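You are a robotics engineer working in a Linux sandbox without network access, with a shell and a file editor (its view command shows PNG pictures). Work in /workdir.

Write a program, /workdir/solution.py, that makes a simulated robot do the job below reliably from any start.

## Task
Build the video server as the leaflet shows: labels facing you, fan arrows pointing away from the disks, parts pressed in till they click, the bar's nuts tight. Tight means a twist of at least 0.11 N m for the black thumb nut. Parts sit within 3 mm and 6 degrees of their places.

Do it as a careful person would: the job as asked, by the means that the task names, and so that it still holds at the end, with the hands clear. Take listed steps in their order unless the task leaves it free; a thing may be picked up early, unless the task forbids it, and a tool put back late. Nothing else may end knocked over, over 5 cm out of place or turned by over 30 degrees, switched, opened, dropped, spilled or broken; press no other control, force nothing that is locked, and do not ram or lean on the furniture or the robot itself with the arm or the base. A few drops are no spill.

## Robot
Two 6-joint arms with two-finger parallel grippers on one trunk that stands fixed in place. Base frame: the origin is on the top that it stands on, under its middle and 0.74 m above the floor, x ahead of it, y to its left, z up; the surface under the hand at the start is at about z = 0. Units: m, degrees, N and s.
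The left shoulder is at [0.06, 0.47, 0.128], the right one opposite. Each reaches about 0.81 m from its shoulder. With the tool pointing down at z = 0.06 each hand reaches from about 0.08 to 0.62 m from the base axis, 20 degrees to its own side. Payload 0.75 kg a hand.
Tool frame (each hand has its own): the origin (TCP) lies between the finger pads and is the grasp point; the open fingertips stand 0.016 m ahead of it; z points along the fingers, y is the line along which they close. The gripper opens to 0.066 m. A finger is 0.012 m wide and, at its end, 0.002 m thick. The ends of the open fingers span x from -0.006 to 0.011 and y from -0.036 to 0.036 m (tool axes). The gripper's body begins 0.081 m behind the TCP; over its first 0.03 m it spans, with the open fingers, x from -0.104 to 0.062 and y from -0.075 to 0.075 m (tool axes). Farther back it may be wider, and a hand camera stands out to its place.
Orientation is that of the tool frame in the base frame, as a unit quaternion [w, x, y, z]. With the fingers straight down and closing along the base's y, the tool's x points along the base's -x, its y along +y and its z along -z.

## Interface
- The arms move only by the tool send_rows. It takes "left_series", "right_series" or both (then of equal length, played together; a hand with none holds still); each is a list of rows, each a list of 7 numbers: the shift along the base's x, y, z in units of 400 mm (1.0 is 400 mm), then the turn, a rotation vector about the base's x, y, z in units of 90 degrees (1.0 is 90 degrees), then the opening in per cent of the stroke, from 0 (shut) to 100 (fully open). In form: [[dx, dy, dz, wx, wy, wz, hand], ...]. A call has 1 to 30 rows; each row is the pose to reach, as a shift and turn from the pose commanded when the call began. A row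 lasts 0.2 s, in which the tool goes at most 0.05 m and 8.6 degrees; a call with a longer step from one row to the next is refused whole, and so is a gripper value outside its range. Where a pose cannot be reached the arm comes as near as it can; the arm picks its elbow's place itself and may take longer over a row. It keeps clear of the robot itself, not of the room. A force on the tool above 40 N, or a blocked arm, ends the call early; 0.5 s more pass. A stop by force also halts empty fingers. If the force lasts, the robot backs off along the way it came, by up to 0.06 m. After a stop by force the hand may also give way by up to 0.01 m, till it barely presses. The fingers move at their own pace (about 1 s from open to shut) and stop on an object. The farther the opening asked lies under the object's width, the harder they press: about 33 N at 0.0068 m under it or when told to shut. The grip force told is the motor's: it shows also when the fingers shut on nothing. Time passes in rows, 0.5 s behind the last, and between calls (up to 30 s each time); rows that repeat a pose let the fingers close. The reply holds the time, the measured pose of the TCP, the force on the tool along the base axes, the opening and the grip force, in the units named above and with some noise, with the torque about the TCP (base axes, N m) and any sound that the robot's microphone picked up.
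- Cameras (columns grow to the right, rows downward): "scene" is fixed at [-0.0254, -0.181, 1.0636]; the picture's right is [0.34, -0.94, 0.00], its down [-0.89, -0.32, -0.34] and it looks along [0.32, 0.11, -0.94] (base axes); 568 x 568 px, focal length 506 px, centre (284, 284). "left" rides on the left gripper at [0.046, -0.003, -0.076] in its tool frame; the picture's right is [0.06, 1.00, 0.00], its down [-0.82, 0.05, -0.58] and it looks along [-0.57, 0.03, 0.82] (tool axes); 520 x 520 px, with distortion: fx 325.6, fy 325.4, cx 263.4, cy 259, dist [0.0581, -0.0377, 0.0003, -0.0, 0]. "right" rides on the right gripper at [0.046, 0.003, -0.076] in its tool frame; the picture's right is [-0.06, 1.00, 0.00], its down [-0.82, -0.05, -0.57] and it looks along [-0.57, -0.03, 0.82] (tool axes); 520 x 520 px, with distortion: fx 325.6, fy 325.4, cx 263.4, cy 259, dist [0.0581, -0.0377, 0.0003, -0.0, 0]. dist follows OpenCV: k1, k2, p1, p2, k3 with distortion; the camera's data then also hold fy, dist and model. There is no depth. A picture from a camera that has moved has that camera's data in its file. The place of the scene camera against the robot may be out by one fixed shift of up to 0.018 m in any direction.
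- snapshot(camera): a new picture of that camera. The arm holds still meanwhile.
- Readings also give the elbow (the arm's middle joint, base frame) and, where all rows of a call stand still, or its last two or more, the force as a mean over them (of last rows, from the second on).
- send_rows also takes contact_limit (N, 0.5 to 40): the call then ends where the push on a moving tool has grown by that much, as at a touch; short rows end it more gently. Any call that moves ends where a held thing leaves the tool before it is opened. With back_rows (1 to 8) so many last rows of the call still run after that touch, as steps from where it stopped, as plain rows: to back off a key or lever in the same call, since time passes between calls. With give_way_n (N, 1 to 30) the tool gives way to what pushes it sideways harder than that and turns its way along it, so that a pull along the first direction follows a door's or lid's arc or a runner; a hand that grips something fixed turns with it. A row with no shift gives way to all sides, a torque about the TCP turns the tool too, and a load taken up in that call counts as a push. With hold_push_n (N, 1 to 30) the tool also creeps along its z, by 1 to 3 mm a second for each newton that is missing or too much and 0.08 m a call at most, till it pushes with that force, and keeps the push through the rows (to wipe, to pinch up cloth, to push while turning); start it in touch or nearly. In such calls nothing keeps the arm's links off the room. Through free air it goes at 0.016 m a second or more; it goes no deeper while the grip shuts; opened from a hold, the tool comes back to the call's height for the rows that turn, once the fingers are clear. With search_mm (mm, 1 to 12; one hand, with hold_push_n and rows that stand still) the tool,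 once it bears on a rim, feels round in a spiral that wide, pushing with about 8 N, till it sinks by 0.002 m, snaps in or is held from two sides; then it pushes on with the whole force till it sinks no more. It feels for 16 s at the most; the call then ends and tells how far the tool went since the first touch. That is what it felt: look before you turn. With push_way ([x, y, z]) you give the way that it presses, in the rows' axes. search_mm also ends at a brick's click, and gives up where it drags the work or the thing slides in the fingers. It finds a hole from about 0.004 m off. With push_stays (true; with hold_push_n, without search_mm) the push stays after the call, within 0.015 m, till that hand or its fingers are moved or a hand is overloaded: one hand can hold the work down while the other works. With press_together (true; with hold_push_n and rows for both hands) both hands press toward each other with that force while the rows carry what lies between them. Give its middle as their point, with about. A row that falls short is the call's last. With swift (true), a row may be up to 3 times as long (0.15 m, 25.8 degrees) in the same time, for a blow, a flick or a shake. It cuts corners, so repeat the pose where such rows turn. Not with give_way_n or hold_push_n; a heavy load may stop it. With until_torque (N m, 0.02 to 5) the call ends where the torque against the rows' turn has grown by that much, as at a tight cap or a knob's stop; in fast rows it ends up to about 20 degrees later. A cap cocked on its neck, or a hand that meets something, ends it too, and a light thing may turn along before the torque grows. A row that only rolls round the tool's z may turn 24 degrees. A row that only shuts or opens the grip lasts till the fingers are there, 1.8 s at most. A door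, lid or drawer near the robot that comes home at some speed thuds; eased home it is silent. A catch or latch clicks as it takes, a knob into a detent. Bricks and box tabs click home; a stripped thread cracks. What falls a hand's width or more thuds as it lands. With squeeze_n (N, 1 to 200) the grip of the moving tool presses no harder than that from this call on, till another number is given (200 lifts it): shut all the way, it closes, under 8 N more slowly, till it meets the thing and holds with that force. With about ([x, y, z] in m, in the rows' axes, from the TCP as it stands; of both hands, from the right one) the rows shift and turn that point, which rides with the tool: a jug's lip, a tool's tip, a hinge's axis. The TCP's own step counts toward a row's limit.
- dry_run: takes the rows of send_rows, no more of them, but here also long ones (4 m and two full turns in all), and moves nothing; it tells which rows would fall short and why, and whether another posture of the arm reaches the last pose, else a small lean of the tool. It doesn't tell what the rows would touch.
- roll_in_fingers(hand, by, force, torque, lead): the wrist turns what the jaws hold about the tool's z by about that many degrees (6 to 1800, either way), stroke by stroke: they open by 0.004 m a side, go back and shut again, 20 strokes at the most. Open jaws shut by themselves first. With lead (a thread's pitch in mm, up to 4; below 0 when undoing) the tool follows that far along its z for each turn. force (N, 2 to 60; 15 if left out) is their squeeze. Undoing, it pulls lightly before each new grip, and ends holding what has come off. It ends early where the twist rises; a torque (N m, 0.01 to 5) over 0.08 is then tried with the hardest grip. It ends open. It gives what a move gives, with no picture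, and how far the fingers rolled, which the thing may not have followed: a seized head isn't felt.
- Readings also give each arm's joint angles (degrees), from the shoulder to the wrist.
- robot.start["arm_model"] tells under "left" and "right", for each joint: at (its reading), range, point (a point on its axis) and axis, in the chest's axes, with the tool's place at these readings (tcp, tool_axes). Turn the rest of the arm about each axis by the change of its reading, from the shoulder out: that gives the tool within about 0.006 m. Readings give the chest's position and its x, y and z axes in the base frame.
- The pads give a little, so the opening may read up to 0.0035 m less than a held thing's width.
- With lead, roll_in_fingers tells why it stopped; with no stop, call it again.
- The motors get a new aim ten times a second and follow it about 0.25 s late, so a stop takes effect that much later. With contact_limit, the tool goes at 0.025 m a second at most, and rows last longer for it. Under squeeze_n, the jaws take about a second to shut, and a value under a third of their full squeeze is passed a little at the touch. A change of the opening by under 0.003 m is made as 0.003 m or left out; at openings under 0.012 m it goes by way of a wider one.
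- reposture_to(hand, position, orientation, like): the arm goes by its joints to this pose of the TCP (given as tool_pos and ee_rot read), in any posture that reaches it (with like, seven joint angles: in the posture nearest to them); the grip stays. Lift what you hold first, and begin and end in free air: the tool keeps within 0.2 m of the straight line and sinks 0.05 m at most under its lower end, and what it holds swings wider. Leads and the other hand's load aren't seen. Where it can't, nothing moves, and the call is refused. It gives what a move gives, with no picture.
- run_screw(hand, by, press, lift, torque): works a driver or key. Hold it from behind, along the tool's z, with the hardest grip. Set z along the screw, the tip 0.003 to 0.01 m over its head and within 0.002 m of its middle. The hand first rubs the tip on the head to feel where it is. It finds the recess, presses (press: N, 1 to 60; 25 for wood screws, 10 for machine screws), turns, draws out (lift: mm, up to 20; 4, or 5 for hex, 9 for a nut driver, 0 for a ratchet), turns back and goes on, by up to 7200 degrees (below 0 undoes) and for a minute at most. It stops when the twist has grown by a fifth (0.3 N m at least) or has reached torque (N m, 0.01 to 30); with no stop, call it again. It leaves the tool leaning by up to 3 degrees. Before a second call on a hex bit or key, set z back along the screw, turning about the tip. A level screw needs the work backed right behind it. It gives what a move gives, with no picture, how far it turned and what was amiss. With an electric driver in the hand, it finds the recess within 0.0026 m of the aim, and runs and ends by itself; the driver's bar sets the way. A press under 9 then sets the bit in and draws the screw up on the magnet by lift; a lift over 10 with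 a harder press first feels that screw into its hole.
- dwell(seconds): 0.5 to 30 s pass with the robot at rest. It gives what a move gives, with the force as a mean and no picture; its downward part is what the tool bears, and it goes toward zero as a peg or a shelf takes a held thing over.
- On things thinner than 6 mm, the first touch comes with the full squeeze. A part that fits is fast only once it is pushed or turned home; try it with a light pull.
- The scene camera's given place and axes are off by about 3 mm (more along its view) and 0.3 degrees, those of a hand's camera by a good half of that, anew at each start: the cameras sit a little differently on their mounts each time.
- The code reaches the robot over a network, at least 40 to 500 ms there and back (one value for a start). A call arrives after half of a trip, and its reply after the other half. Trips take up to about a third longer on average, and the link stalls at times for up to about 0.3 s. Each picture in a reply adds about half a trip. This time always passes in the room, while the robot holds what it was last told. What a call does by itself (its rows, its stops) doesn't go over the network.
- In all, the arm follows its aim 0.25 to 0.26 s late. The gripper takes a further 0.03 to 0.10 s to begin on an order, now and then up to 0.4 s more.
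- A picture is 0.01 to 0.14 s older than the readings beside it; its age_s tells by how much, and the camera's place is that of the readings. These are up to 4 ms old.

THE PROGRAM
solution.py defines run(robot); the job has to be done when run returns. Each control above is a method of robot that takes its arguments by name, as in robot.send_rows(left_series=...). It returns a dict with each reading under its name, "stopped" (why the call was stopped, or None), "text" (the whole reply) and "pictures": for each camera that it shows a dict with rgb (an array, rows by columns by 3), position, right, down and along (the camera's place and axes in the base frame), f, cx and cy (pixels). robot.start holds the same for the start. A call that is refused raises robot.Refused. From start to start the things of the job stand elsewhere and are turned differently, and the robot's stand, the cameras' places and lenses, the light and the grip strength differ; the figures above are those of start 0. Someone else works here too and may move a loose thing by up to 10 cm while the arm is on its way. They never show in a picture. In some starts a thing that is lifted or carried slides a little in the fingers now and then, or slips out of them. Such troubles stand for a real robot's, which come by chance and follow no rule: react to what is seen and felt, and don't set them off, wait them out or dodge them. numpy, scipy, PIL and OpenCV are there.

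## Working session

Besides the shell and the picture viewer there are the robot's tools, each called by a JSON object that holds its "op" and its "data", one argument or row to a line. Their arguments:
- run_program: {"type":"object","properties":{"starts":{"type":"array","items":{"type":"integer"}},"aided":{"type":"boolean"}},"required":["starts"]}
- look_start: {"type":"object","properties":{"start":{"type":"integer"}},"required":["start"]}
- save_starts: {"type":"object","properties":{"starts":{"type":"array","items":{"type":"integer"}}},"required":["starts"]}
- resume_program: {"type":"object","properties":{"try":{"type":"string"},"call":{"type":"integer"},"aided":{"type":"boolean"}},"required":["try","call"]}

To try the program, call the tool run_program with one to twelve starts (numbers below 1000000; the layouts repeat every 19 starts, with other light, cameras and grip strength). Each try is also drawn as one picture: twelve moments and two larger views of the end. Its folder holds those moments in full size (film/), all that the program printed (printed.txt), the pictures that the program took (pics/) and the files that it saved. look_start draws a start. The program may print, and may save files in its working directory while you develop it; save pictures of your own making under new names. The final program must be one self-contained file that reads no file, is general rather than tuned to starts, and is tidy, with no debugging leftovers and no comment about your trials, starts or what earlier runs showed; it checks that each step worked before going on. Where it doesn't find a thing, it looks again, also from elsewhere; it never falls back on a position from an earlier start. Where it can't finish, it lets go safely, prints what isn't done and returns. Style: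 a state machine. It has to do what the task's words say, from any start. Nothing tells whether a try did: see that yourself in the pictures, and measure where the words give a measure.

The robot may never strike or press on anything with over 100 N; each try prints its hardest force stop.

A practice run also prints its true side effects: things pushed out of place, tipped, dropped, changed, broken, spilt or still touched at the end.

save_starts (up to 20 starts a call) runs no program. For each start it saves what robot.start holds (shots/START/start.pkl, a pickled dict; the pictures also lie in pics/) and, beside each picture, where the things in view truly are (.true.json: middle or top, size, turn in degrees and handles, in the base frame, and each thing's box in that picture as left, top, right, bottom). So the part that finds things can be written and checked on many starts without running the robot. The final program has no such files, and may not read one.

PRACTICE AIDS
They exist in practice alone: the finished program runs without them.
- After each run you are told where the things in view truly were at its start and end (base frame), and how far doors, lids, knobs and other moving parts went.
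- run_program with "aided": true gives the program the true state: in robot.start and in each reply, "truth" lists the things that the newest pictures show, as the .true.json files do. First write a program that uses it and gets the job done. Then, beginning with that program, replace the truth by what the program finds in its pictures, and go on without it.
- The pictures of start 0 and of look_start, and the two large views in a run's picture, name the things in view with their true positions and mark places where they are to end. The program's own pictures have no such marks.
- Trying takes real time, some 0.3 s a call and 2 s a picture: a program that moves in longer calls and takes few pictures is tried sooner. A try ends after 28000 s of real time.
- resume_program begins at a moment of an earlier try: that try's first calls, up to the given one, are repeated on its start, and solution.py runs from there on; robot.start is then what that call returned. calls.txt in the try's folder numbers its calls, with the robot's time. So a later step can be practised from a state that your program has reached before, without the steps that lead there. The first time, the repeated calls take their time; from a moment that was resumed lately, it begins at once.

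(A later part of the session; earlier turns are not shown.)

```bash
cd /workdir; cat src/i_finding.py
```

```text
# ----------------------------------------------------------------------------
# Finding the parts in pictures
# ----------------------------------------------------------------------------

PITCH, CLOSE_BY = 2.0, 230.0
CELLS = np.mgrid[-340:440:PITCH, -660:520:PITCH, :1][..., 0].transpose(1, 2, 0).astype(np.float32)
TONES = np.array([[1 / 3, 1 / 3, 1 / 3], [1.4, -1.4, 0], [0.7, 0.7, -1.4]], np.float32)
Lead = collections.namedtuple("Lead", "promise kind point distance", defaults=(190,))


def tone(colours):
    """Brightness and hue of colours, on a scale where light adds."""
    return np.log(np.asarray(colours, np.float32) + 6) @ TONES.T


def blurred(values, weights, size):
    """The weighted mean round each cell, and the weight that went into it."""
    def box_blur(image):
        return cv2.blur(cv2.blur(image.astype(np.float32), (size, size)), (size, size))
    total = box_blur(weights)
    if values.ndim > weights.ndim:
        weights, total = weights[..., None], total[..., None]
    return box_blur(values * weights) / (total + 1e-3), total


def peaks_of(image, size, least):
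    return np.argwhere((image == cv2.dilate(image, np.ones((size, size)))) & (image > least))


class Ground:
    """The bare table and tray as a picture shows them, seen from above and freed from the light."""

    def __init__(self, view, world):
        self.view, eye = view, view.pose[:3, 3]
        reach, rough = np.clip(2.1 * eye[2], 330, 520), CELLS[::6, ::6]
        i, j = np.nonzero(view.inside(view.project(rough)) & (norm(rough - eye, axis=2) < reach))
        self.window = np.s_[6 * i.min(initial=60):6 * i.max(initial=61), 6 * j.min(initial=90):6 * j.max(initial=91)]
        self.points = points = CELLS[self.window].copy()
        points[..., 2] = world.floor(points)
        pixels = view.project(points)
        shown = view.inside(pixels, 3) & (norm(points - eye, axis=2) < reach)
        shown[shown] = view.sees(view.scene(), points[shown], 0.06)
        colours = tone(view.colours(pixels, 1.0))
        self.shown, self.change = np.zeros_like(shown), np.zeros_like(colours, np.float16)
        self.brightness, change = colours[..., 0].copy(), colours - self.bare()
        for level in (0, BOARD_TOP):
            mask = cv2.erode((shown & (points[..., 2] == level)).astype(np.uint8), np.ones((3, 3))) > 0
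            usual = mask & (norm(change[..., 1:], axis=2) < 0.45)
            if usual.sum() < 100:
                continue
            light = typical = np.median(change[usual], axis=0)
            for scatter in (0.3, 0.2):
                weights = mask * np.exp(-0.5 * ((change - light) ** 2).sum(2) / scatter ** 2)
                light = typical + blurred(change - typical, weights, 35)[0]
            self.shown |= mask
            self.change[mask] = (change - light)[mask]

    def bare(self):
        return np.where(self.points[..., 2:] > 0, tone(BOARD), tone(TABLE))

    def patches(self, kind):
        """The patches that have this sort's colour and about its size: how clearly, and where."""
        way = tone(kind.colour) - self.bare()
        along = (self.change * way).sum(2) / (way * way).sum(2)
        aside = norm(self.change - np.clip(along, 0, 1.6)[..., None] * way, axis=2)
        likeness = np.clip(along, 0, 1) * np.exp(-0.5 * (aside / (0.2 + 0.3 * norm(way, axis=2))) ** 2)
        size = int(np.sort(kind.size)[1] / PITCH / 3) * 2 + 1
        (inner, seen), (outer, _) = blurred(likeness, self.shown, size), blurred(likeness, self.shown, 3 * size)
        contrast = (inner - outer) * np.minimum(2 * seen, 1)
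        return [(contrast[tuple(spot)], self, likeness, spot) for spot in peaks_of(contrast, 2 * size + 1, 0.13)]

    def outline_guesses(self, kind, likeness, spot):
        """How well the sort's outline covers a patch, and the poses in which it does best."""
        point, reach = self.points[tuple(spot)], int(0.3 * kind.size.max() / PITCH) + 2
        half = int(0.8 * kind.size.max() / PITCH) + 6
        shown, coloured = (cv2.getRectSubPix(np.pad(image.astype(np.float32), 1), (2 * (half + reach) + 1,) * 2,
                                             (spot[1] + 1.0, spot[0] + 1.0))
                           for image in (self.shown, likeness * self.shown))
        guesses = []
        for attitude in kind.outlines:
            corners = apply(attitude, kind.shape.corners)
            pose = placed(attitude, point - Z * corners[:, 2].min())
            corners = self.view.on_level(self.view.project(corners + pose[:3, 3]), point[2])[:, :2] - point[:2]
            middle = (corners.min(0) + corners.max(0)) / 2
            inside = np.zeros((2 * half + 1,) * 2, np.uint8)
            for solid in np.split(np.rint(8 * ((corners - middle) / PITCH + half)).astype(np.int32), kind.shape.starts[1:]):
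                cv2.fillConvexPoly(inside, cv2.convexHull(solid[:, ::-1]), 1, shift=3)
            rim = cv2.dilate(inside, np.ones((7, 7))) - inside
            (filled, area), (spilt, border) = ([cv2.matchTemplate(image, mask.astype(np.float32), cv2.TM_CCORR)
                                                for image in (coloured, shown)] for mask in (inside, rim))
            score = filled / (0.75 * area + 0.25 * inside.sum() + 1) - spilt / (border + 1)
            best = np.unravel_index(score.argmax(), score.shape)
            guesses.append((score[best], shift(*(np.array(best) - reach) * PITCH - middle) @ pose))
        guesses.sort(key=lambda guess: -guess[0])
        poses = [pose for score, pose in guesses if score > guesses[0][0] - 0.3]
        sides = [int(np.abs(pose[2, :3]).argmax()) for pose in poses]
        order = np.argsort([sides[:k].count(side) for k, side in enumerate(sides)], kind="stable")
        return guesses[0][0], self.view, [poses[k] for k in order]

    def fin_guesses(self):
        """Poses of the heat sink, which has the tray's colour: a dark hole with stripes beside it."""
        ring = np.pad(np.zeros((3, 3), np.uint8), 1, constant_values=1)
        depth = (cv2.erode(self.brightness, ring) - self.brightness) * self.shown
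        yaws, across = np.arange(0, 360, 3.0), np.arange(-19.5, 20)
        fins = np.stack(np.meshgrid(across, PIN_SPAN + np.linspace(-15, 15, 5), [20.5]), -1)[:, :, 0]
        fins = np.einsum("yij,abj->yabi", spin(2, yaws), fins)
        for spot in sorted(map(tuple, peaks_of(depth, 5, 0.2)), key=lambda spot: -depth[spot])[:6]:
            hole = self.view.on_level(self.view.project(self.points[spot]), self.points[spot][2] + 7.5)
            pixels = self.view.project(hole + fins)
            slopes = np.diff(tone(self.view.colours(pixels, 0.6))[..., 0]) * self.view.inside(pixels)[..., 1:]
            stripes = np.abs(np.clip(slopes, -0.2, 0.2).mean(1) @ np.exp(2j * np.pi * across[1:] / FIN_PITCH)) / 4
            yield stripes.max(), self.view, [shift(*hole) @ rz(yaws[stripes.argmax()]) @ shift(0, PIN_SPAN, 6.5)]


class Strangers:
    """The cells at which a picture shows something of a strange hue, such as a cloth."""

    def __init__(self, ground):
        self.view, self.window, self.shown = ground.view, ground.window, ground.shown
        self.strange = ground.shown & (norm(ground.change[..., 1:], axis=2) > 0.5)


def clutter(all_strangers, parts):
    """A relief of the things that belong neither to the kit nor to its parts."""
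    votes = np.zeros(CELLS.shape[:2])
    for seen in all_strangers:
        seen.strange[seen.strange] = seen.view.sees(parts, CELLS[seen.window][seen.strange])
        votes[seen.window] += seen.shown * np.where(seen.strange, 1, -1)
    mask = cv2.morphologyEx((votes > 0).astype(np.uint8), cv2.MORPH_CLOSE, np.ones((5, 5)))
    mask = cv2.morphologyEx(mask, cv2.MORPH_OPEN, np.ones((11, 11)))
    heights = np.minimum(0.8 * PITCH * cv2.distanceTransform(mask, cv2.DIST_L2, 3), 40) + BOARD_TOP * mask
    heights, relief = np.kron(heights, np.ones((int(PITCH),) * 2)), Relief([])
    i, j = (CELLS[0, 0, :2] - Relief.LOW).astype(int)
    relief.heights[i:i + heights.shape[0], j:j + heights.shape[1]] = heights
    return relief


def best_views(views, part, count=3):
    """The views that show most of a part."""
    points = apply(part.pose, part.kind.skin[::max(1, len(part.kind.skin) // 60)])

    def worth(view):
        pixels = view.project(points)
        if not view.inside(pixels).any():
            return 0
        seen = view.sees([body for body in view.scene() if body is not part], points, 2).mean()
        return seen ** 2 * cv2.contourArea(cv2.convexHull(pixels.astype(np.float32))) ** 0.5

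    rated = sorted(((worth(view), k) for k, view in enumerate(views)), reverse=True)
    return [views[k] for value, k in rated[:count] if value > 0.45 * rated[0][0]]


def hue_agreement(part, views):
    """How well the pictures agree with the colours of the part's top, from 0 to 1."""
    points, misses = apply(part.pose, 0.9 * part.kind.skin), []
    points = points[points[:, 2] > np.interp(0.75, (0, 1), (points[:, 2].min(), points[:, 2].max()))]
    for view in views:
        pixels = view.project(points[::max(1, len(points) // 60)])
        _, hit, expected = view.cast(view.scene([part]), view.slopes(pixels))
        shown = view.inside(pixels) & (hit == 0)
        if shown.any():
            seen, hue = tone(view.colours(pixels[shown], 1.0))[:, 1:], tone(expected[shown])[:, 1:]
            strength = np.clip((seen * hue).sum(1) / ((hue * hue).sum(1) + 1e-6), 0.5, 1.3)
            misses += list(norm(seen - strength[:, None] * hue, axis=1))
    return 1 / (1 + (np.median(misses) / (0.6 + 0.15 * norm(tone(part.kind.colour)[1:]))) ** 4) if misses else 0


def rate(part, fit, views):
    """How surely a fit shows the part. Chance fits come more easily from afar."""
    far = all(norm(view.pose[:3, 3] - part.pose[:3, 3]) > CLOSE_BY for view in views)
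    return fit.share * min(fit.count / 16, 1) * hue_agreement(part, views) * (0.84 if far else 1)


def fit_part(part, views, world, *doubts):
    """Lays a resting part on its edges, trying each doubt: how far it may be off, in mm."""
    start, results = part.pose if part.carrier else world.settled(part.kind, part.pose), []
    for doubt in doubts:
        tilt = 0.5 + (np.abs(start[2, :3]).max() < 0.999) * (1 + doubt / 3)
        prior = spread(doubt, doubt, 0.2 + tilt / 2, tilt, tilt, min(10, deg(1.6 * doubt / part.kind.size.max())))
        part.pose = start
        prior = {world.tray: spread(0.3, 0.4, 0.3, 0.4, 0.4, 0.3),
                 world.chassis: spread(0.5, 0.5, 3, 2, 2, 1)}.get(part.carrier, prior)
        fit = align(views, [part], start[:3, 3], prior)
        results.append((rate(part, fit, views), part.pose))
    part.share, part.pose = max(results, key=lambda result: result[0])
    return part.share


def read_marks(part, view):
    """Adds what a view shows of the part's marks, and turns the part to its likeliest twin pose."""
    twins = part.kind.twins
    poses = part.pose @ twins
    for k, part.pose in enumerate(poses if len(twins) > 1 else ()):
        edges = Edges(view, view.scene([part]), [part], part.pose[:3, 3], reach=1.5, marks_only=True)
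        if edges.count:
            part.evidence[k] += edges.weight @ (edges.likeness.max(1) - 0.5)
    best = part.evidence.argmax()
    part.pose = poses[best]
    part.evidence = part.evidence[[np.abs(twins - twins[best] @ twin).sum((1, 2)).argmin() for twin in twins]]


def find_leaflet(world, views):
    """Lays the leaflet, which leans behind the kit, on its edges."""
    leaflet, results = world.leaflet, []
    points = apply(LEAFLET_PLACE, LEAFLET.points[LEAFLET.points[:, 2] < 120])
    views = sorted(views, key=lambda view: -view.inside(view.project(points)).sum())[:6]
    for y in range(-40, 41, 20):
        leaflet.pose = shift(y=y) @ LEAFLET_PLACE
        fit = align(views, [leaflet], leaflet.pose[:3, 3], spread(7, 8, 0.1, 0.1, 2, 1.2), finest=1.8)
        results.append((fit.share, leaflet.pose))
    leaflet.pose = max(results, key=lambda result: result[0])[1]


class Finder:
    """Searches pictures for the parts that are missing, and tells where to look next."""

    def __init__(self, world):
        self.world, self.views, self.strangers = world, [], []
        self.leads, self.visited, self.fruitless = [], [], 0
        self.coverage = np.zeros(CELLS.shape[:2], np.float32)

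    def missing(self):
        wanted = collections.Counter(kind for kind, _ in STEPS)
        return wanted - collections.Counter(part.kind for part in self.world.parts)

    def search(self, views):
        self.views = self.views[-20:] + views
        self.fruitless += 1
        for kind in self.missing():
            self.keep(self.in_racks(kind))
        grounds = [Ground(view, self.world) for view in views]
        for ground in grounds:
            distance = norm(ground.points - ground.view.pose[:3, 3], axis=2)
            self.coverage[ground.window] += ground.shown * (250 / distance) ** 3
            self.strangers.append(Strangers(ground))
        for kind, count in sorted(self.missing().items(), key=lambda item: -item[0].size.prod()):
            if kind.ups:
                self.keep(self.on_ground(kind, grounds, count))
        self.world.clutter = clutter(self.strangers, self.world.parts)

    def keep(self, parts):
        for part in sorted(parts, key=lambda part: -part.share):
            if part.kind not in self.missing() or not self.has_room(part):
                continue
            if part.share > part.kind.least_share:
                self.world.parts.append(part)
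                self.fruitless = 0
                for view in self.views:
                    view.scenery.append(part)
            else:
                self.leads.append(Lead(part.share / part.kind.least_share, part.kind, part.pose[:3, 3]))

    def has_room(self, part):
        if part.carrier:
            return all(norm(part.pose[:3, 3] - other.pose[:3, 3]) > 20 for other in self.world.parts)
        points = apply(part.pose, 0.85 * part.kind.skin)
        heights = self.world.relief(cloths=False).height(points[:, 0], points[:, 1])
        return np.mean(heights > BOARD_TOP + 3) < 0.04

    def confirm(self, part):
        views = best_views(self.views, part, 6)
        if views and part.share > 0.5 * part.kind.least_share:
            for view in views:
                read_marks(part, view)
            fit_part(part, views[:3], self.world, 1, 2.5)
        return part

    def in_racks(self, kind):
        for rack in kind.racks:
            part = Part(kind, self.world.tray.pose @ rack, self.world.tray)
            fit_part(part, best_views(self.views, part, 2), self.world, 0)
            yield self.confirm(part)

    def sightings(self, kind, grounds, most):
        if kind is HEAT_SINK:
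            return [guess for ground in grounds for guess in ground.fin_guesses()]
        patches = sorted((patch for ground in grounds for patch in ground.patches(kind)), key=lambda patch: -patch[0])
        points, sightings = [], []
        for _, ground, likeness, spot in patches:
            point = ground.points[tuple(spot)]
            if (len(points) < most and ground.view.sees(self.world.parts, point[None])[0]
                    and sum(norm(point - other) < 0.7 * kind.size.max() for other in points) < 2):
                points.append(point)
                sightings.append(ground.outline_guesses(kind, likeness, spot))
        return sightings

    def on_ground(self, kind, grounds, count):
        """Fits the sort to the best sightings, and to the very best in many attitudes."""
        most, sure, parts = 4 + int(len(grounds) * count / 3), [], []
        doubt = 1.3 if kind is HEAT_SINK else 2 + kind.size.max() / 25
        for score, view, poses in sorted(self.sightings(kind, grounds, most + 6), key=lambda sighting: -sighting[0]):
            if len(parts) < most and score > 0.2 and view.sees(sure, poses[0][None, :3, 3], 0)[0]:
                guesses = [guess for guess in (Part(kind, pose) for pose in poses) if self.has_room(guess)]
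                guesses = guesses[:18 if len(parts) - len(sure) < 2 else 4]
                if not guesses:
                    continue
                shown = best_views(self.views, guesses[0], 2) or [view]
                for guess in guesses:
                    if fit_part(guess, shown, self.world, doubt) > kind.least_share + 0.1:
                        break
                best = self.confirm(max(guesses, key=lambda guess: guess.share))
                parts.append(best)
                sure += [best] * int(best.share > kind.least_share + 0.03)
                self.leads.append(Lead(1.3 * score * (best not in sure), kind, poses[0][:3, 3]))
                if len(sure) == count:
                    break
        return parts

    def revisit(self, view, wanted):
        """Fits a part and its neighbours to a close view. Those that are gone are forgotten."""
        for part in [part for part in self.world.parts if not part.built]:
            points = apply(part.pose, part.kind.skin[::max(1, len(part.kind.skin) // 60)])
            shown = view.sees([body for body in view.scene() if body is not part], points, 2).mean()
            if part is wanted or (shown > 0.8 and not part.carrier
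                                  and norm(part.pose[:3, 3] - wanted.pose[:3, 3]) < 110):
                before = part.pose
                if fit_part(part, [view], self.world, 1, 2 + part.kind.size.max() / 25) > 0.8 * part.kind.least_share:
                    read_marks(part, view)
                else:
                    part.pose = before
                    if part.carrier is not self.world.chassis:
                        self.forget(part)
                        view.scenery.remove(part)

    def forget(self, part):
        """Gives up on where a part was, and on all pictures that may show it there."""
        self.world.parts.remove(part)
        self.views, self.visited, self.fruitless = [], [], 0
        self.leads = [Lead(2, part.kind, part.pose[:3, 3] * [1, 1, 0], 270)]
        self.coverage += 1
        self.coverage[norm(CELLS - self.leads[0].point, axis=2) < 140] = 0

    def next_place(self, arms):
        """The best lead that has not been followed up, in turns with what has been seen least."""
        leads = [lead for lead in self.leads if lead.kind in self.missing() and lead.promise > 0.55
                 and all(norm(np.r_[lead.point[:2], lead.distance] - place) > 25 for place in self.visited)]
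        if leads and len(self.visited) % 3 < 2:
            _, _, point, distance = max(leads, key=lambda lead: lead.promise)
        else:
            reach = np.min([norm((CELLS - apply(arm.calibration.base, arm.chain.shoulder))[..., :2], axis=2)
                            for arm in arms], 0)
            ahead = apply(inv(self.world.stand.pose), CELLS)
            free = self.world.relief().height(CELLS[..., 0], CELLS[..., 1]) <= BOARD_TOP
            unseen = np.exp(-self.coverage) * free * (reach < 640) * (ahead[..., 0] > 20) * (np.abs(ahead[..., 1]) < 540)
            point = CELLS.reshape(-1, 3)[cv2.GaussianBlur(unseen.astype(np.float32), (0, 0), 14).argmax()]
            self.coverage[norm(CELLS - point, axis=2) < 50] += 1
            distance = 190
        self.visited.append(np.r_[point[:2], distance])
        return point, distance
```

```bash
cd /workdir; cat src/g_arm.py
```

```text
# ----------------------------------------------------------------------------
# An arm: moving it to where it is meant to be, and looking with its camera
# ----------------------------------------------------------------------------

class Trouble(Exception):
    """A step did not go as planned."""


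def camera_pose(picture):
    pose = shift(*1000 * np.array(picture["position"]))
    pose[:3, :3] = Rotation.from_matrix(np.c_[picture["right"], picture["down"], picture["along"]]).as_matrix()
    return pose


class Encoder:
    """Turns a picture's camera pose, which is finer and newer than the last reading, into a
    reading. The two differ by a mount on the tool and by a shift in the base frame."""

    def __init__(self):
        self.rows, self.values, self.turns = [np.c_[np.zeros((3, 3)), 0.15 * np.eye(3)]], [np.zeros(3)], []

    def tool(self, reading, camera):
        self.rows.append(np.c_[reading[:3, :3], np.eye(3)])
        self.values.append(camera[:3, 3] - reading[:3, 3])
        self.turns.append(reading[:3, :3].T @ camera[:3, :3])
        places = np.linalg.lstsq(np.vstack(self.rows), np.concatenate(self.values), rcond=None)[0]
        self.mount = shift(*places[:3])
        self.mount[:3, :3] = Rotation.from_matrix(self.turns).mean().as_matrix()
        return shift(*-places[3:]) @ camera @ inv(self.mount)


class Lag:
    """How far each joint stays behind its aim: a sag, and a friction band on the side of its
    last motion. Both grow with the arm's weight on the joint, and are learnt from the readings."""

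    TYPICAL = np.array([[0, 0, 0.12, 0], [0, -1.5, 0.17, 0.8], [0, -1.35, 0.15, 0.62],
                        [0, -4.5, 0.1, 2], [0, -4.5, 0.15, 2], [0, -5, 0.14, 2]])
    NOISE = np.array([0.12, 0.14, 0.21, 0.14, 0.19, 0.18])
    GIVE = np.array([0.18, 0.18, 0.157, 0.62, 0.62, 0.62])
    PRESLIDE = 0.07

    def __init__(self, chain):
        self.chain, self.values = chain, self.TYPICAL.copy()
        self.covariance = np.array([spread(0.1, 0.01 + 0.22 * abs(sag), 0.04, 0.01 + 0.2 * band)
                                    for _, sag, _, band in self.TYPICAL])
        self.side, self.moved, self.weight = np.zeros(6), np.zeros(6), 0.0

    def terms(self, q, side):
        """What the values are multiplied by."""
        pose, points, axes = self.chain.links(q)
        elbow, wrist, hand = (np.cross(point - points, axes)[:, 2] / 1000
                              for point in (points[2], points[3], apply(pose, (-10, 0, -100))))
        lever = hand + 0.3 * wrist + 0.5 * elbow * (np.arange(6) < 2)
        return np.c_[np.ones(6), lever, side, side * np.abs(lever)]

    def give(self, q, weight):
        """How much farther the aim has to lie for a weight between the fingers."""
        pose, points, axes = self.chain.links(q)
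        return -self.GIVE * weight * np.cross(pose[:3, 3] - points, axes)[:, 2] / 1000

    def aim(self, q, side=np.zeros(6)):
        return q + self.give(q, self.weight) + (self.terms(q, side) * self.values).sum(1)

    def aims(self, q, path):
        aims, steps = [], np.diff([q, *path], axis=0)
        for step, goal in zip(steps, path):
            self.side = np.clip(self.side + step / self.PRESLIDE, -1, 1)
            aims.append(self.aim(goal, self.side))
        self.moved = np.abs(steps).sum(0)
        self.covariance[:, 0, 0] += min(0.015 + 0.001 * norm(self.moved), 0.06) ** 2
        return np.array(aims)

    def learn(self, q, aim):
        terms, misses = self.terms(q, self.side), aim - self.aim(q, self.side)
        for j in np.flatnonzero((np.abs(self.side) == 1) & (self.moved > 0.4) & (np.abs(misses) < 1)):
            covariance = self.covariance[j]
            gain = covariance @ terms[j] / (terms[j] @ covariance @ terms[j] + self.NOISE[j] ** 2)
            self.values[j] += gain * misses[j]
            covariance -= np.outer(gain, terms[j] @ covariance)


class Arm:
    """All poses are true ones of the tool, in the kit's frame."""

    HOME = np.array([10.0, -25.0, 105.0, 0.0, 100.0, 0.0])
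    EFFORT = np.array([1, 1, 1, 0.7, 0.7, 0.5])
    SWEET_SPOT = 17

    def __init__(self, robot, side, world):
        self.robot, self.side, self.world, self.chain = robot, side, world, Chain(side)
        self.lag, self.opening, self.load, self.clicked = Lag(self.chain), STROKE, None, False
        self.read(robot.start)
        self.encoder = Encoder()
        self.encoder.tool(self.reading, camera_pose(robot.start["pictures"][side]))
        self.mount, self.patch = self.encoder.mount, np.eye(4)
        self.calibration = Calibration(self.chain, world.stand.pose, self.mount)
        self.aim, self.held_width = None, 0.0

    # Readings and kinematics

    def read(self, reply):
        w, x, y, z = reply[self.side + "_ee_rot"]
        self.reading = shift(*1000 * np.array(reply[self.side + "_tool_pos"]))
        self.reading[:3, :3] = Rotation.from_quat([x, y, z, w]).as_matrix()
        q = self.chain.joints(self.reading)
        self.q = q if np.isfinite(q).all() else np.delete(reply[self.side + "_joint angles"], 2)
        self.width = 1000 * reply[self.side + "_width"]
        self.reply = self.listen(reply)

    def listen(self, reply):
        self.clicked |= any(word in reply.get("heard", "") for word in ("snap", "click"))
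        return reply

    def pose_at(self, q):
        return self.patch @ self.calibration.camera(q) @ inv(self.mount)

    @property
    def pose(self):
        return self.pose_at(self.q)

    def joints(self, poses):
        return self.calibration.joints(inv(self.patch) @ poses @ self.mount)

    def slack(self, q):
        """How many degrees these postures are from the arm's limits; below 0 if beyond."""
        ends = np.minimum(q - self.chain.LOW, self.chain.HIGH - q).min(-1) - 2.5
        folded = 106 + 0.3 * np.maximum(150 - np.abs(q[..., 5]), 0) - q[..., 4]
        return np.nan_to_num(np.min([ends, folded, q[..., 2] - self.chain.CRANK - 9], 0), nan=-99)

    # Motion

    def sync(self, aim):
        """Sets the commanded pose outright, as needed after the robot has altered it."""
        pose = self.chain.tool(aim)
        x, y, z, w = Rotation.from_matrix(pose[:3, :3]).as_quat().tolist()
        self.read(self.robot.reposture_to(hand=self.side, position=(pose[:3, 3] / 1000).tolist(),
                                          orientation=[w, x, y, z]))
        self.aim = aim

    def play(self, aims, **options):
        """Sends joint aims as rows. Returns why they were stopped, if they were."""
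        if self.aim is None:
            self.sync(self.lag.aim(self.q))
        smooth = [self.aim]
        for aim in aims:
            gap, angle = gap_between(self.chain.tool(smooth[-1]), self.chain.tool(aim))
            smooth += list(np.linspace(smooth[-1], aim, 2 + int(max(gap / 49, angle / 8.4)))[1:])
        for first in range(1, len(smooth), 30):
            origin, chunk = self.chain.tool(self.aim), smooth[first:first + 30]
            rows = [[*(step_between(origin, self.chain.tool(aim)) / np.repeat([400, 90], 3)).tolist(),
                     float(np.clip(100 * self.opening / STROKE, 0, 100))] for aim in chunk]
            self.read(self.robot.send_rows(**{self.side + "_series": rows}, **options))
            self.aim = chunk[-1]
            if self.reply["stopped"] or "short" in self.reply["text"]:
                self.aim = None
                return self.reply["stopped"] or "fell short"

    def paced(self, path, speed):
        """Rows along a fine path of postures, starting and ending gently."""
        poses = self.chain.tool(path)
        gaps = norm(np.diff(poses[:, :3, 3], axis=0), axis=1) / (0.2 * speed)
        angles = deg(norm(np.diff(poses[:, :3, :3], axis=0), axis=(1, 2))) / 2 ** 0.5 / min(7.6, 1 + speed / 12)
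        length = np.r_[0, np.cumsum(np.maximum(gaps, angles) + 1e-9)]
        rows = 1
        while True:
            pace = np.minimum(np.minimum(np.arange(1, rows + 1), np.arange(rows, 0, -1)) * 0.4 + (speed < 70), 1)
            if pace.sum() >= length[-1]:
                marks = np.cumsum(pace) / pace.sum() * length[-1]
                return [np.array([np.interp(mark, length, joint) for joint in path.T]) for mark in marks]
            rows += 1

    def line(self, start, goal):
        """Postures along the straight way between two poses."""
        step = step_between(start, goal)
        path = self.joints(np.array([nudged(start, step * t) for t in np.linspace(0, 1, 12)]))
        if not np.isfinite(path).all():
            raise Trouble("the way is out of reach")
        return path

    def follow(self, legs, free=True, settle=2, trim=0.0):
        """Runs legs of (path, speed). Free motion teaches the lag and must not be stopped."""
        rows = [row for path, speed in legs for row in self.paced(path, speed)]
        stopped = self.play(self.lag.aims(self.q, rows + rows[-1:] * settle) + trim)
        if stopped and free:
            raise Trouble("the arm was stopped: " + stopped)
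        if free:
            self.lag.learn(self.q, self.aim)
        return stopped

    def slide(self, goal, speed=60, **options):
        return self.follow([(self.line(self.pose, goal), speed)], **options)

    def settle_at(self, goal, tolerance=0.7):
        """Goes to a pose. If it lands too far beside it, it aims farther with the joints that stayed short."""
        trim = np.zeros(6)
        for attempt in range(5):
            self.slide(shift(z=0.5 * (attempt == 0)) @ goal, trim=trim)
            if norm(step_between(goal, self.pose)[:3] * [1, 1, 0.6]) < tolerance * (1 + 0.15 * attempt):
                break
            short = self.joints(goal) - self.q
            trim = np.where(short * self.lag.side > 0, np.clip(trim + 0.6 * short, -0.45, 0.45), 0)

    def press(self, goal, force):
        """Goes to a pose and leans on it, by aiming each joint as far beyond as it will give."""
        rows = self.paced(self.line(self.pose, goal), 40)
        aims, q = list(self.lag.aims(self.q, rows)), rows[-1]
        give = self.lag.give(q, -force)
        side = np.where(np.abs(give) > 0.3, np.sign(give), self.lag.side)
        shares = [*np.linspace(0, 1, 2 + int(force / 5))[1:], 1, 1]
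        return self.play(aims + [self.lag.aim(q, side) + share * give for share in shares])

    def push(self, force, seconds=0.6, **options):
        """Lets the robot press straight down, with the rows standing still."""
        rows = [[0.0] * 6 + [100 * self.opening / STROKE]] * round(seconds / 0.2)
        way = (self.reading @ inv(self.pose))[:3, :3] @ -Z
        self.read(self.robot.send_rows(**{self.side + "_series": rows}, hold_push_n=force,
                                       push_way=way.tolist(), **options))
        self.aim = None

    def relax(self, force=0):
        """Takes all force off what the hand touches, or all but this much downward."""
        aim = self.lag.aim(self.q) + self.lag.give(self.q, -force)
        if self.aim is None:
            self.sync(aim)
        else:
            self.play(np.linspace(self.aim, aim, 3)[1:])

    def grip(self, opening):
        self.opening = min(opening, STROKE)
        return self.play([self.lag.aim(self.q) if self.aim is None else self.aim])

    def roll(self, angle, torque, pace=23.9):
        """Turns the hand about its own axis until the torque is met. Returns whether it was."""
        if self.aim is None:
            self.relax()
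        axis = self.chain.tool(self.aim)[:3, 2]
        turns = [0, *np.linspace(0, angle, 1 + int(np.ceil(abs(angle) / pace)))[1:], angle]
        rows = [[0.0, 0.0, 0.0, *(axis * t / 90).tolist(), 100 * self.opening / STROKE] for t in turns]
        self.read(self.robot.send_rows(**{self.side + "_series": rows}, until_torque=torque))
        self.aim = self.aim + np.eye(6)[5] * self.chain.sign * angle
        if self.reply["stopped"] or "short" in self.reply["text"]:
            self.aim = None
        return "torque" in (self.reply["stopped"] or "")

    # The load

    def take(self, part, grip):
        """Notes a part as held. The pads centre and align it; the rest is as the hand came down."""
        miss = inv(part.pose @ grip) @ self.pose
        part.in_hand = inv(grip @ shift(miss[0, 3], 0, miss[2, 3]) @ ry(turn_of(miss)[1]))
        part.carrier, self.load, self.lag.weight, self.held_width = None, part, part.kind.weight, self.width

    def let_go(self):
        self.load.in_hand, self.load, self.lag.weight = None, None, 0.0

    def dropped(self):
        return self.load and self.width < min(self.held_width - 1.5, 0.6 * self.held_width)

    def find_load(self, view, suspect):
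        """Fits the load to a view, as it was taken. A bulky or suspect one is also tried as it may have slid."""
        part, axes, results = self.load, np.kron(np.eye(2), self.pose[:3, :3]), []
        priors = [(spread(0.8, 0.4, 0.8, 1, 1.5, 1), 0), (spread(4, 0.5, 4, 2, 10, 2), 0.12)]
        for prior, handicap in priors[:1 + (suspect or part.kind.bulky)]:
            part.pose = self.pose @ part.in_hand
            fit = align([view], [part], apply(self.pose, TIP - 6 * Z), axes @ prior @ axes.T)
            results.append((fit.share - handicap, part.pose))
        part.share, part.pose = max(results, key=lambda result: result[0])
        read_marks(part, view)
        part.in_hand = inv(self.pose) @ part.pose

    # Finding a way

    def clear(self, q, relief, ease=TRAVEL):
        """Whether the arm, with its load or with open fingers, is clear of everything in these postures."""
        poses = self.pose_at(q)
        free = relief.admits(poses, self.width if self.load else STROKE, ease)
        if self.load:
            free &= relief.above(poses @ self.load.in_hand, self.load.kind.skin,
                                 relief.MAPS[ease, 0], 0.8 * relief.HEADROOM[ease, 0]) > 0
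        _, joints, _ = self.chain.links(q + self.calibration.offsets)
        forearm = apply(self.calibration.base, np.linspace(joints[:, 2], joints[:, 3], 8))
        heights = relief.height(forearm[..., 0], forearm[..., 1], 5)
        return free & (forearm[..., 2] - 45 > heights).all(0)

    def raised(self, q):
        """Postures above this one: straight up, and swung up at the shoulder."""
        straight = self.joints(np.array([shift(z=height) @ self.pose_at(q) for height in (35, 80)]))
        swung = np.clip(q + np.outer((5, 12, 20, 30), [0, -1, 0, 0, 1, 0]), self.chain.LOW + 3, self.chain.HIGH - 3)
        return [*straight[self.slack(straight) > -1], *swung]

    def route(self, start, goal):
        """The quickest legs between two postures, by way of others. Less room means less speed."""
        relief = self.world.relief(self.load)
        others = (start + goal) / 2 + np.random.default_rng(0).normal(size=(120, 6)) * [25, 25, 25, 20, 25, 20]
        others = others[self.slack(others) > 0]
        nodes = np.array([start, goal, *self.raised(start), *self.raised(goal), *others[self.clear(others, relief)][:30]])
        costs, legs = 12 + norm((nodes[:, None] - nodes) * self.EFFORT, axis=2), {}
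        while len(legs) < 200:
            totals, before = dijkstra(costs, indices=0, return_predecessors=True)
            if totals[1] == np.inf:
                break
            hops = [(before[1], 1)]
            while hops[0][0]:
                hops.insert(0, (before[hops[0][0]], hops[0][0]))
            if all(hop in legs for hop in hops):
                return [legs[hop] for hop in hops]
            a, b = next(hop for hop in hops if hop not in legs)
            path = np.linspace(nodes[a], nodes[b], 3 + int(np.abs(nodes[a] - nodes[b]) @ [1, 1, 0.8, 0.4, 0.4, 0.25]))
            for ease, speed, toll in ((TRAVEL, 220, 1), (NEAR, 90, 6), (TIGHT, 45, 20), (None, 0, np.inf)):
                if not ease or self.clear(path[2 * (a == 0):len(path) - (b == 1)], relief, ease).all():
                    costs[a, b], legs[a, b] = toll * costs[a, b], (path, speed)
                    break
        raise Trouble("there is no clear way")

    def over(self, pose, least):
        """The lowest posture straight above a pose from which the arm can travel."""
        q = self.joints(np.array([shift(z=height) @ pose for height in np.arange(least, 160, 8)]))
        q = q[np.logical_and.accumulate(self.slack(q) > -2)]
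        if not len(q):
            raise Trouble("there is no room above")
        relief = self.world.relief(self.load)
        return q[(self.clear(q, relief).astype(int) + self.clear(q, relief, NEAR)).argmax()]

    def way_up(self, least):
        """The leg that takes the hand out from between things."""
        return self.line(self.pose, self.pose_at(self.over(self.pose, least))), 90

    def rise(self, least):
        self.follow([self.way_up(least)], free=False, settle=0)

    def travel(self, goal, before=(), after=()):
        """Goes to a posture through free air, between the given legs."""
        self.opening = self.opening if self.load else STROKE
        start = before[-1][0][-1] if before else self.q
        self.follow([*before, *self.route(start, goal), *after])
        self.patch = np.eye(4)

    def park(self):
        if np.abs(self.q - self.HOME).max() > 5:
            self.travel(self.HOME)

    # Sight

    def riders(self):
        return [Body(finger_mask(round(self.width)), inv(self.mount))]

    def snap(self):
        picture = self.listen(self.robot.snapshot(camera=self.side))["pictures"][self.side]
        q = self.q = self.chain.joints(self.encoder.tool(self.reading, camera_pose(picture)))
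        if self.load:
            self.load.pose = self.pose @ self.load.in_hand
        view = View(picture, self.patch @ self.calibration.camera(q), self.world.bodies(), self.riders())
        view.q = q
        return view

    def register(self, view):
        """Lays a view on the kit's edges. Returns the fit, if it can be trusted."""
        view.pose = expected = self.calibration.camera(view.q)
        fit = align([view], self.world.kit, expected[:3, 3], self.calibration.doubt(view.q), move_views=True)
        if fit.share > 0.35 and fit.count > 25:
            return fit
        view.pose = expected

    def track(self, view, carrier):
        """Follows the chassis or the tray, if it is seen much better somewhere else than where it was."""
        riders = [carrier, *(part for part in self.world.parts if part.carrier is carrier)]
        results, before, usual = [], carrier.pose, np.trace(self.calibration.doubt(view.q)[:2, :2]) ** 0.5
        for doubt, handicap in ((usual, 0), (2.5, 0.07), (8, 0.15)):
            fit = align([view], riders, self.pose[:3, 3], spread(doubt, doubt, 0.3, 0.03, 0.03, doubt / 2.5))
            results.append((fit.share - handicap, fit, carrier.pose))
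            self.world.move(carrier, before)
            if fit.share > 0.7:
                break
        _, fit, pose = max(results, key=lambda result: result[0])
        if fit.share > 0.45 and fit.count > 60 and norm(fit.step[:2]) + abs(fit.step[5]) > 0.8 + 1.5 * usual:
            self.world.move(carrier, pose)

    def look(self, carrier=None):
        """A picture, with its pose corrected by the kit. It also teaches the calibration."""
        self.patch = np.eye(4)
        view = self.snap()
        if carrier:
            self.track(view, carrier)
        fit = self.register(view)
        if fit:
            self.calibration.add(view.q, nudged(view.pose, fit.bias), fit.information)
            self.patch = view.pose @ inv(self.calibration.camera(view.q))
        return view

    def would_see(self, q, point):
        x, y, z = apply(inv(self.calibration.camera(q)), point)
        return abs(x) < 0.5 * z and -0.55 * z < y < 0.3 * z

    def vantage(self, point, distance, dislike=lambda ways: 0, slants=(0, 15, 30, 45), near=None):
        """A posture from which the camera sees the point, if there is one. Dislike rates the ways of looking."""
        circle = np.arange(0, 360, 22.5)
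        slant, azimuth, roll = (a.ravel() for a in np.meshgrid(slants, circle, circle))
        cameras = np.tile(np.eye(4), (len(slant), 1, 1))
        cameras[:, :3, :3] = spin(2, azimuth) @ spin(1, 180 - slant) @ spin(2, roll)
        ways = cameras[:, :3, 2].copy()
        cameras[:, :3, 3] = point - distance * ways
        q = self.calibration.joints(cameras @ rx(-self.SWEET_SPOT))
        cost = norm((q - (self.q if near is None else near)) * self.EFFORT, axis=1) + 0.6 * slant + dislike(ways)
        order = np.flatnonzero((self.slack(q) > 0) & ((slant > 0) | (azimuth == 0)))
        order = order[np.argsort(cost[order])]
        relief, screen = self.world.relief(self.load), self.world.relief(self.load, *self.world.unsurveyed)
        sight = np.outer(np.linspace(0, distance - 25, 80), Z)
        for first in range(0, len(order), 24):
            ids = order[first:first + 24]
            ids = ids[self.clear(q[ids], relief) & (screen.above(cameras[ids], sight) > 0)]
            if len(ids):
                return q[ids[0]]

    def find_kit(self):
        """The first sighting of the kit, which is told by its two green boards."""
        for k in range(6):
            posture = self.vantage(np.array([10.0, 0, 20]) + 30 * (k % 3) * self.chain.sign * Y, 340,
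                                   lambda ways: 90 * norm(ways - rz(25 * (k % 2))[:3, :3] @ [0.4, 0, -0.9], axis=1))
            if posture is not None:
                self.travel(posture)
            view = self.snap()
            for pose in [inv(place) @ view.pose for place in green_places(view)]:
                view.pose = pose
                pivot = view.on_level(view.centre - [0, 100], PCB)
                align([view], self.world.kit, pivot, spread(9, 9, 7, 2.5, 2.5, 2.5), move_views=True, finest=2)
                fit = align([view], self.world.kit, view.pose[:3, 3], spread(3, 3, 3, 0.7, 0.7, 0.7), move_views=True)
                if fit.share > 0.42:
                    self.calibration.add(view.q, view.pose, fit.information)
                    self.world.stand.pose = self.calibration.base
                    return view
        raise Trouble("the kit is not to be seen")

    def find_fingers(self, views):
        """Corrects the camera's place on the hand by the open fingers in some pictures."""
        fingers = Body(fingertip_shape(self.width), np.eye(4))
        views = [copy.copy(view) for view in views]
        for view in views:
            view.pose, view.scenery, view.riders = self.mount, [BACKDROP], []
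        fit = align(views, [fingers], self.mount[:3, 3], spread(1.8, 1.4, 2.2, 0.15, 0.15, 0.15))
        if fit.share > 0.3:
            self.mount = inv(fingers.pose) @ self.mount


def green_places(view):
    """Poses of the kit that lay its boards on the green in a picture, the best first."""
    pitch = 6.0
    xs, ys = np.arange(-330, 330, pitch), np.arange(-420, 420, pitch)
    points = np.stack(np.meshgrid(xs, ys, [PCB], indexing="ij"), -1).reshape(-1, 3)
    colours = view.colours(view.project(points).reshape(len(xs), len(ys), 2), 1.5)
    shown = view.sees(view.scene()[-1:], points).reshape(len(xs), len(ys))
    green = colours[..., 1] > 1.25 * np.maximum(colours[..., 0], colours[..., 2]) + 2
    evidence = (shown * np.where(green, 1, -0.25)).astype(np.float32)
    grid = np.stack(np.meshgrid(np.arange(-162, 163, pitch), np.arange(-240, 241, pitch), indexing="ij"), -1)
    peaks = []
    for yaw in (-12, -6, 0, 6, 12):
        x, y = np.moveaxis(grid @ rz(yaw)[:2, :2], -1, 0)
        pattern = np.full(x.shape, -0.7, np.float32)
        for (x0, x1), (y0, y1) in (MAINBOARD, BACKPLANE):
            pattern[(x > x0) & (x < x1) & (y > y0) & (y < y1)] = 1
        score = cv2.filter2D(evidence, -1, pattern, borderType=cv2.BORDER_CONSTANT)
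        peaks += [(score[i, j] * (1 - abs(yaw) / 200), xs[i], ys[j], yaw)
                  for i, j in np.argwhere((score == cv2.dilate(score, np.ones((15, 15)))) & (score > 0))]
    places = []
    for _, x, y, yaw in sorted(peaks, reverse=True):
        if all(norm(place[:2, 3] - (x, y)) > 40 for place in places):
            places.append(shift(x, y) @ rz(yaw))
    return places[:3]
```

```bash
cd /workdir; cat src/k_job.py
```

```text
# ----------------------------------------------------------------------------
# The job, as a state machine
# ----------------------------------------------------------------------------

SURVEY = {"right": ((130, -120), (130, 30), (-200, -30), (-200, -250), (-60, -290), (-50, -420), (120, -420),
                    (260, -330), (90, -260)),
          "left": ((130, 120), (260, 280), (130, 330), (20, 290), (-110, 330), (-200, 200))}


class Job:
    """Each state is a method that returns the next state. Trouble leads to recover."""

    PATIENCE = 9

    def __init__(self, robot):
        self.robot, self.world = robot, World()
        self.arms = [Arm(robot, side, self.world) for side in SURVEY]
        self.finder, self.steps = Finder(self.world), list(STEPS)
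        self.arm, self.part, self.transfer, self.place = self.arms[0], None, None, None
        self.unsurveyed, self.survey_views = list(self.arms), []
        self.setbacks, self.plans, self.looks = 0, 0, []

    def run(self):
        state = self.survey
        while state:
            try:
                state = state()
            except (Trouble, self.robot.Refused) as trouble:
                print(f"Trouble in {state.__name__}: {trouble}")
                self.setbacks += 1
                state = self.recover if self.setbacks <= self.PATIENCE else self.give_up

    # Helpers

    def use(self, arm):
        """Makes an arm the working one, with the other out of its way."""
        if arm is not self.arm or not self.survey_views:
            self.arm = self.arms[arm is self.arms[0]]
            self.arm.park()
        self.arm = arm
        return arm

    def nearest_arms(self, point):
        return sorted(self.arms, key=lambda arm: norm(apply(arm.calibration.base, arm.chain.shoulder) - point)
                      - 70 * (arm is self.arm))

    def look_at(self, point, distance, arms=None, carrier=None, **wishes):
        """A picture of a point, by the nearest arm that can take it."""
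        for arm in arms or self.nearest_arms(point):
            for farther in (0, 40, 90):
                posture = arm.vantage(np.array(point, float), distance + farther, **wishes)
                if posture is not None:
                    self.use(arm).travel(posture)
                    return arm.look(carrier)

    def seat(self):
        """The seat of the step at hand. A nut is put on aslant where the arm is at full stretch."""
        kind, seat = self.steps[0]
        seat = self.world.chassis.pose @ seat
        if kind is THUMB_NUT:
            arm = self.nearest_arms(seat[:3, 3])[0]
            way = (seat[:3, 3] - apply(arm.calibration.base, arm.chain.shoulder)) * [1, 1, 0]
            seat = placed(turn(np.interp(norm(way), (520, 560), (0, 10)) * np.cross(unit(way), Z)) @ seat, seat[:3, 3])
        return seat

    def tool_at(self, height):
        """The hand's pose with its load this high over the target."""
        return shift(z=height) @ self.target() @ inv(self.part.in_hand)

    def target(self):
        return self.holder().pose @ self.place if self.holder() else self.place

    def holder(self):
        return {"seat": self.world.chassis, "rack": self.world.tray}.get(self.transfer.role)

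    def height(self):
        """How high the load is over the target."""
        return (self.arm.pose @ self.part.in_hand)[2, 3] - self.target()[2, 3]

    def lose_load(self):
        self.part.pose = self.arm.pose @ self.part.in_hand
        self.arm.let_go()
        self.finder.forget(self.part)

    def look_at_load(self):
        """Checks the load and its target. Returns whether the plan still holds."""
        arm, part, before = self.arm, self.part, self.part.in_hand
        arm.find_load(arm.look(self.holder()), part.failures % 3 == 2)
        if arm.dropped() or (arm.held_width < 2 and part.share < 0.25):
            self.lose_load()
            raise Trouble(f"the {part.kind.name} is not in the hand")
        gap, angle = gap_between(before, part.in_hand)
        return gap < 4 and angle < 6 and self.transfer.role in self.first_stops()

    def first_stops(self):
        """Where the part may go next. It is put down to be taken anew if it keeps
        failing, or if its marks have not been made out."""
        part = self.part
        if self.arm.load and part.kind.ups and part.failures % 3 == 2:
            return ["spot"]
        return ["spot", "rack"] + ["seat"] * (len(part.likely_poses()) == 1)

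    # States that find things

    def survey(self):
        """Each arm finds the kit and looks over its side of the table."""
        while self.unsurveyed:
            arm = self.use(self.unsurveyed[0])
            views = [arm.find_kit(), *(self.look_at((x, y, 10), 290, [arm]) for x, y in SURVEY[arm.side])]
            views = [view for view in views if view]
            arm.find_fingers(views)
            for view in views:
                view.riders = arm.riders()
                arm.register(view)
            self.survey_views += views
            self.unsurveyed.pop(0)
        find_leaflet(self.world, self.survey_views)
        self.world.unsurveyed = []
        self.finder.search(self.survey_views)
        return self.choose

    def choose(self):
        """Takes up the next step, once everything has been found."""
        if not self.steps:
            return self.finish
        kind, seat = self.steps[0][0], self.seat()
        parts = self.world.loose(kind)
        if self.finder.missing() and self.finder.fruitless < (8 if parts else 30):
            return self.search
        if not parts:
            print(f"The {kind.name} was not found.")
            return self.give_up
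        if self.part not in parts:
            self.part = min(parts, key=lambda part: (part.failures, norm(part.pose[:3, 3] - seat[:3, 3])))
            self.plans, self.looks = 0, []
        doubtful = len(self.part.likely_poses()) > 1 or (self.part.failures and not self.looks)
        return self.examine if doubtful and len(self.looks) < 3 else self.plan

    def search(self):
        point, distance = self.finder.next_place(self.arms)
        view = self.look_at(point + 10 * Z, distance)
        self.finder.search([view] if view else [])
        return self.choose

    def examine(self):
        """Looks at the part from close by, from a side on which its marks may be."""
        part = self.part
        faces = np.array([pose[:3, :3] @ mark.outward() for pose in part.likely_poses()
                          for mark in part.shape.marks[:1]]).reshape(-1, 3)
        earlier = np.reshape(self.looks, (-1, 3))
        view = self.look_at(part.pose[:3, 3] + 8 * Z, 170, None, part.carrier, slants=(15, 30, 45, 60), dislike=lambda ways: (
            200 * (ways @ earlier.T > 0.9).sum(1) - 350 * np.clip(-ways @ faces.T - 0.3, 0, 0.4).sum(1)))
        if not view:
            raise Trouble(f"there is no place from which to see the {part.kind.name}")
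        self.looks.append(unit(part.pose[:3, 3] - view.pose[:3, 3]))
        self.finder.revisit(view, part)
        return self.choose

    def plan(self):
        self.plans += 1
        if self.plans > 12:
            raise Trouble(f"the {self.part.kind.name} keeps needing a new plan")
        self.transfer = Planner(self.world, self.arms, self.part, self.seat(), self.first_stops()).first_transfer()
        if not self.transfer:
            raise Trouble(f"no grip takes the {self.part.kind.name} to its seat")
        self.place = inv(self.holder().pose) @ self.transfer.target if self.holder() else self.transfer.target
        self.part.pose = self.transfer.start
        if self.arm.load:
            self.part.in_hand = inv(self.transfer.grip)
        return self.carry if self.arm.load else self.approach

    # States that move a part

    def approach(self):
        """Comes over the part and fits it again, as it may have been moved."""
        part, arm = self.part, self.use(self.transfer.arm)
        before, doubts = part.pose, len(part.likely_poses())
        hover = arm.over(part.pose @ self.transfer.grip, 50)
        if arm.would_see(hover, part.pose[:3, 3]):
            arm.travel(hover)
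            view = arm.look(part.carrier)
        else:
            view = self.look_at(part.pose[:3, 3], 150, [arm], part.carrier, near=hover)
        if view:
            self.finder.revisit(view, part)
        gap, angle = gap_between(before, part.pose)
        if part not in self.world.parts or gap > 3 or angle > 6 or len(part.likely_poses()) != doubts:
            return self.choose
        if np.abs(arm.q - hover).max() > 3:
            arm.travel(hover)
        return self.grasp

    def grasp(self):
        """Takes the part. One that is half way into its seat is not lifted, but driven home."""
        part, arm, width = self.part, self.arm, self.transfer.width
        tool, seated = part.pose @ self.transfer.grip, part.carrier is self.holder() is self.world.chassis
        arm.clicked = False
        arm.grip(self.transfer.openings[0])
        arm.settle_at(tool, 1.1)
        if gap_between(tool, arm.pose)[0] > 3.5:
            raise Trouble(f"the fingers did not get round the {part.kind.name}")
        arm.grip(0)
        if not width - 4.5 < arm.width < width + 1.5:
            arm.grip(self.transfer.openings[0])
            raise Trouble(f"the fingers shut to {arm.width:.0f} mm on the {part.kind.name}")
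        arm.take(part, self.transfer.grip)
        if seated and part.kind is THUMB_NUT:
            return self.screw
        if seated and part.kind.fitting.force and part.failures % 2:
            self.place = min(self.steps[0][1] @ part.kind.alike, key=lambda place: gap_between(place, part.pose)[1])
            return self.press
        return self.carry

    def carry(self):
        """Takes the part to just over its target, and sees how it lies in the hand."""
        arm = self.arm
        goal = self.tool_at(12 + (self.part.kind.fitting.entry if self.holder() else 0))
        over = arm.over(goal, 0)
        arm.travel(over, [arm.way_up(20)], [(arm.line(arm.pose_at(over), goal), 90)])
        if not self.look_at_load():
            return self.plan
        return self.insert if self.holder() else self.set_down

    def set_down(self):
        self.arm.settle_at(self.tool_at(2), 2.0)
        self.arm.slide(self.tool_at(-1), 25, free=False)
        return self.release

    def insert(self):
        """Lowers the part past the rim of its place, and feels for the way in if it bears on it."""
        arm, (entry, end, force, _) = self.arm, self.part.kind.fitting
        arm.clicked = False
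        arm.settle_at(self.tool_at(entry + 3))
        arm.slide(self.tool_at(max(entry - 7, end - 1.5)), 25, free=False)
        if self.height() > entry - 2.5:
            arm.push(8, search_mm=4)
            if self.height() > entry - 2.5:
                raise Trouble(f"the {self.part.kind.name} does not go in")
            self.part.in_hand = inv(arm.pose) @ shift(z=self.height()) @ self.target()
        if self.part.kind is THUMB_NUT:
            return self.screw
        height = self.height()
        while height > 0.5 and not arm.clicked:
            height = max(height - 11, 0.5)
            arm.slide(self.tool_at(height), 40, free=False)
            if self.height() > height + 8:
                raise Trouble(f"the {self.part.kind.name} sticks")
        return self.press if force and self.transfer.role == "seat" else self.release

    def press(self):
        """Presses harder and harder, until the part clicks."""
        arm, force = self.arm, self.part.kind.fitting.force
        efforts = (lambda: arm.press(self.tool_at(self.height()), min(force, 26)),
                   lambda: arm.push(min(force + 6, 30), 1.0),
                   lambda: arm.push(min(force + 10, 30), search_mm=3))
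        for effort in efforts:
            if not arm.clicked:
                effort()
        return self.release

    def screw(self):
        """Runs the nut down stroke by stroke, until three strokes in a row meet the torque."""
        arm, part, sign = self.arm, self.part, self.arm.chain.sign
        unwound, firm = arm.pose @ rz(-arm.q[5] * sign), 0
        for _ in range(16):
            before = arm.q[5] * sign
            met = arm.roll(WIND - before, 0.2 if firm else 0.16, 8 if firm else 23.9)
            firm = firm + 1 if met and (not firm or arm.q[5] * sign - before < 30) else int(met)
            if arm.load:
                arm.let_go()
                part.pose, part.carrier = self.world.chassis.pose @ self.steps[0][1], self.world.chassis
            if firm == 3:
                return self.release
            start = -30 if firm else -WIND
            arm.grip(30)
            arm.slide(shift(z=8) @ arm.pose, free=False, settle=0)
            arm.roll(start - arm.q[5] * sign, 5)
            arm.look(self.world.chassis)
            arm.settle_at(placed(unwound @ rz(start), part.pose[:3, 3] + 5.2 * Z) @ shift(-2.5 if firm else -0.5, 0, -10), 1.5)
            arm.grip(0)
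            if not 16 < arm.width < 21:
                raise Trouble("the fingers missed the nut")
            arm.relax(2)
        raise Trouble("the nut does not get tight")

    def release(self):
        arm, part = self.arm, self.part
        arm.relax()
        arm.grip(self.transfer.openings[1])
        if arm.load:
            arm.let_go()
            part.pose, part.carrier, self.looks = self.target(), self.holder(), []
        arm.rise(40)
        return self.check if self.transfer.role == "seat" else self.choose

    def check(self):
        """A part counts as built in if it has clicked, or else if it is seen in its seat."""
        arm, part, kind = self.arm, self.part, self.part.kind
        arm.grip(STROKE)
        view, seat = arm.look(self.world.chassis), part.pose
        if kind.fitting.force and not arm.clicked:
            raise Trouble(f"the {kind.name} has not clicked")
        if not kind.fitting.force:
            fit = align([view], [part], seat[:3, 3], spread(0.6, 0.6, 2, 2, 2, 1))
            gap, angle = gap_between(seat, part.pose)
            if fit.share < 0.35 or gap > 2.8 or angle > 5:
                raise Trouble(f"the {kind.name} is not in its seat")
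        part.built, self.setbacks = True, 0
        self.steps.pop(0)
        print(f"The {kind.name} is in.")
        return self.choose

    # States that end things

    def recover(self):
        """Gets the hand into free air, and finds out whether it still holds its load."""
        arm = self.arm
        arm.relax()
        if arm.dropped():
            self.lose_load()
        if not arm.load and not arm.opening:
            arm.grip(arm.width + 10)
        arm.rise(15)
        if self.unsurveyed:
            return self.survey
        if self.part:
            self.part.failures += 1
        if arm.load:
            self.plans = 0
            self.look_at_load()
            return self.plan
        self.part = None
        return self.choose

    def give_up(self):
        """Puts down what is held, and says what is left."""
        for kind, _ in self.steps:
            print(f"Not done: the {kind.name}.")
        with contextlib.suppress(Trouble, self.robot.Refused):
            self.arm.relax()
            for _ in range(3 if self.arm.load else 0):
                self.arm.push(3)
            self.arm.grip(self.arm.width + 10)
            if self.arm.load:
                self.arm.let_go()
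            self.arm.rise(40)
            self.finish()

    def finish(self):
        self.arm.park()


def run(robot):
    Job(robot).run()
```

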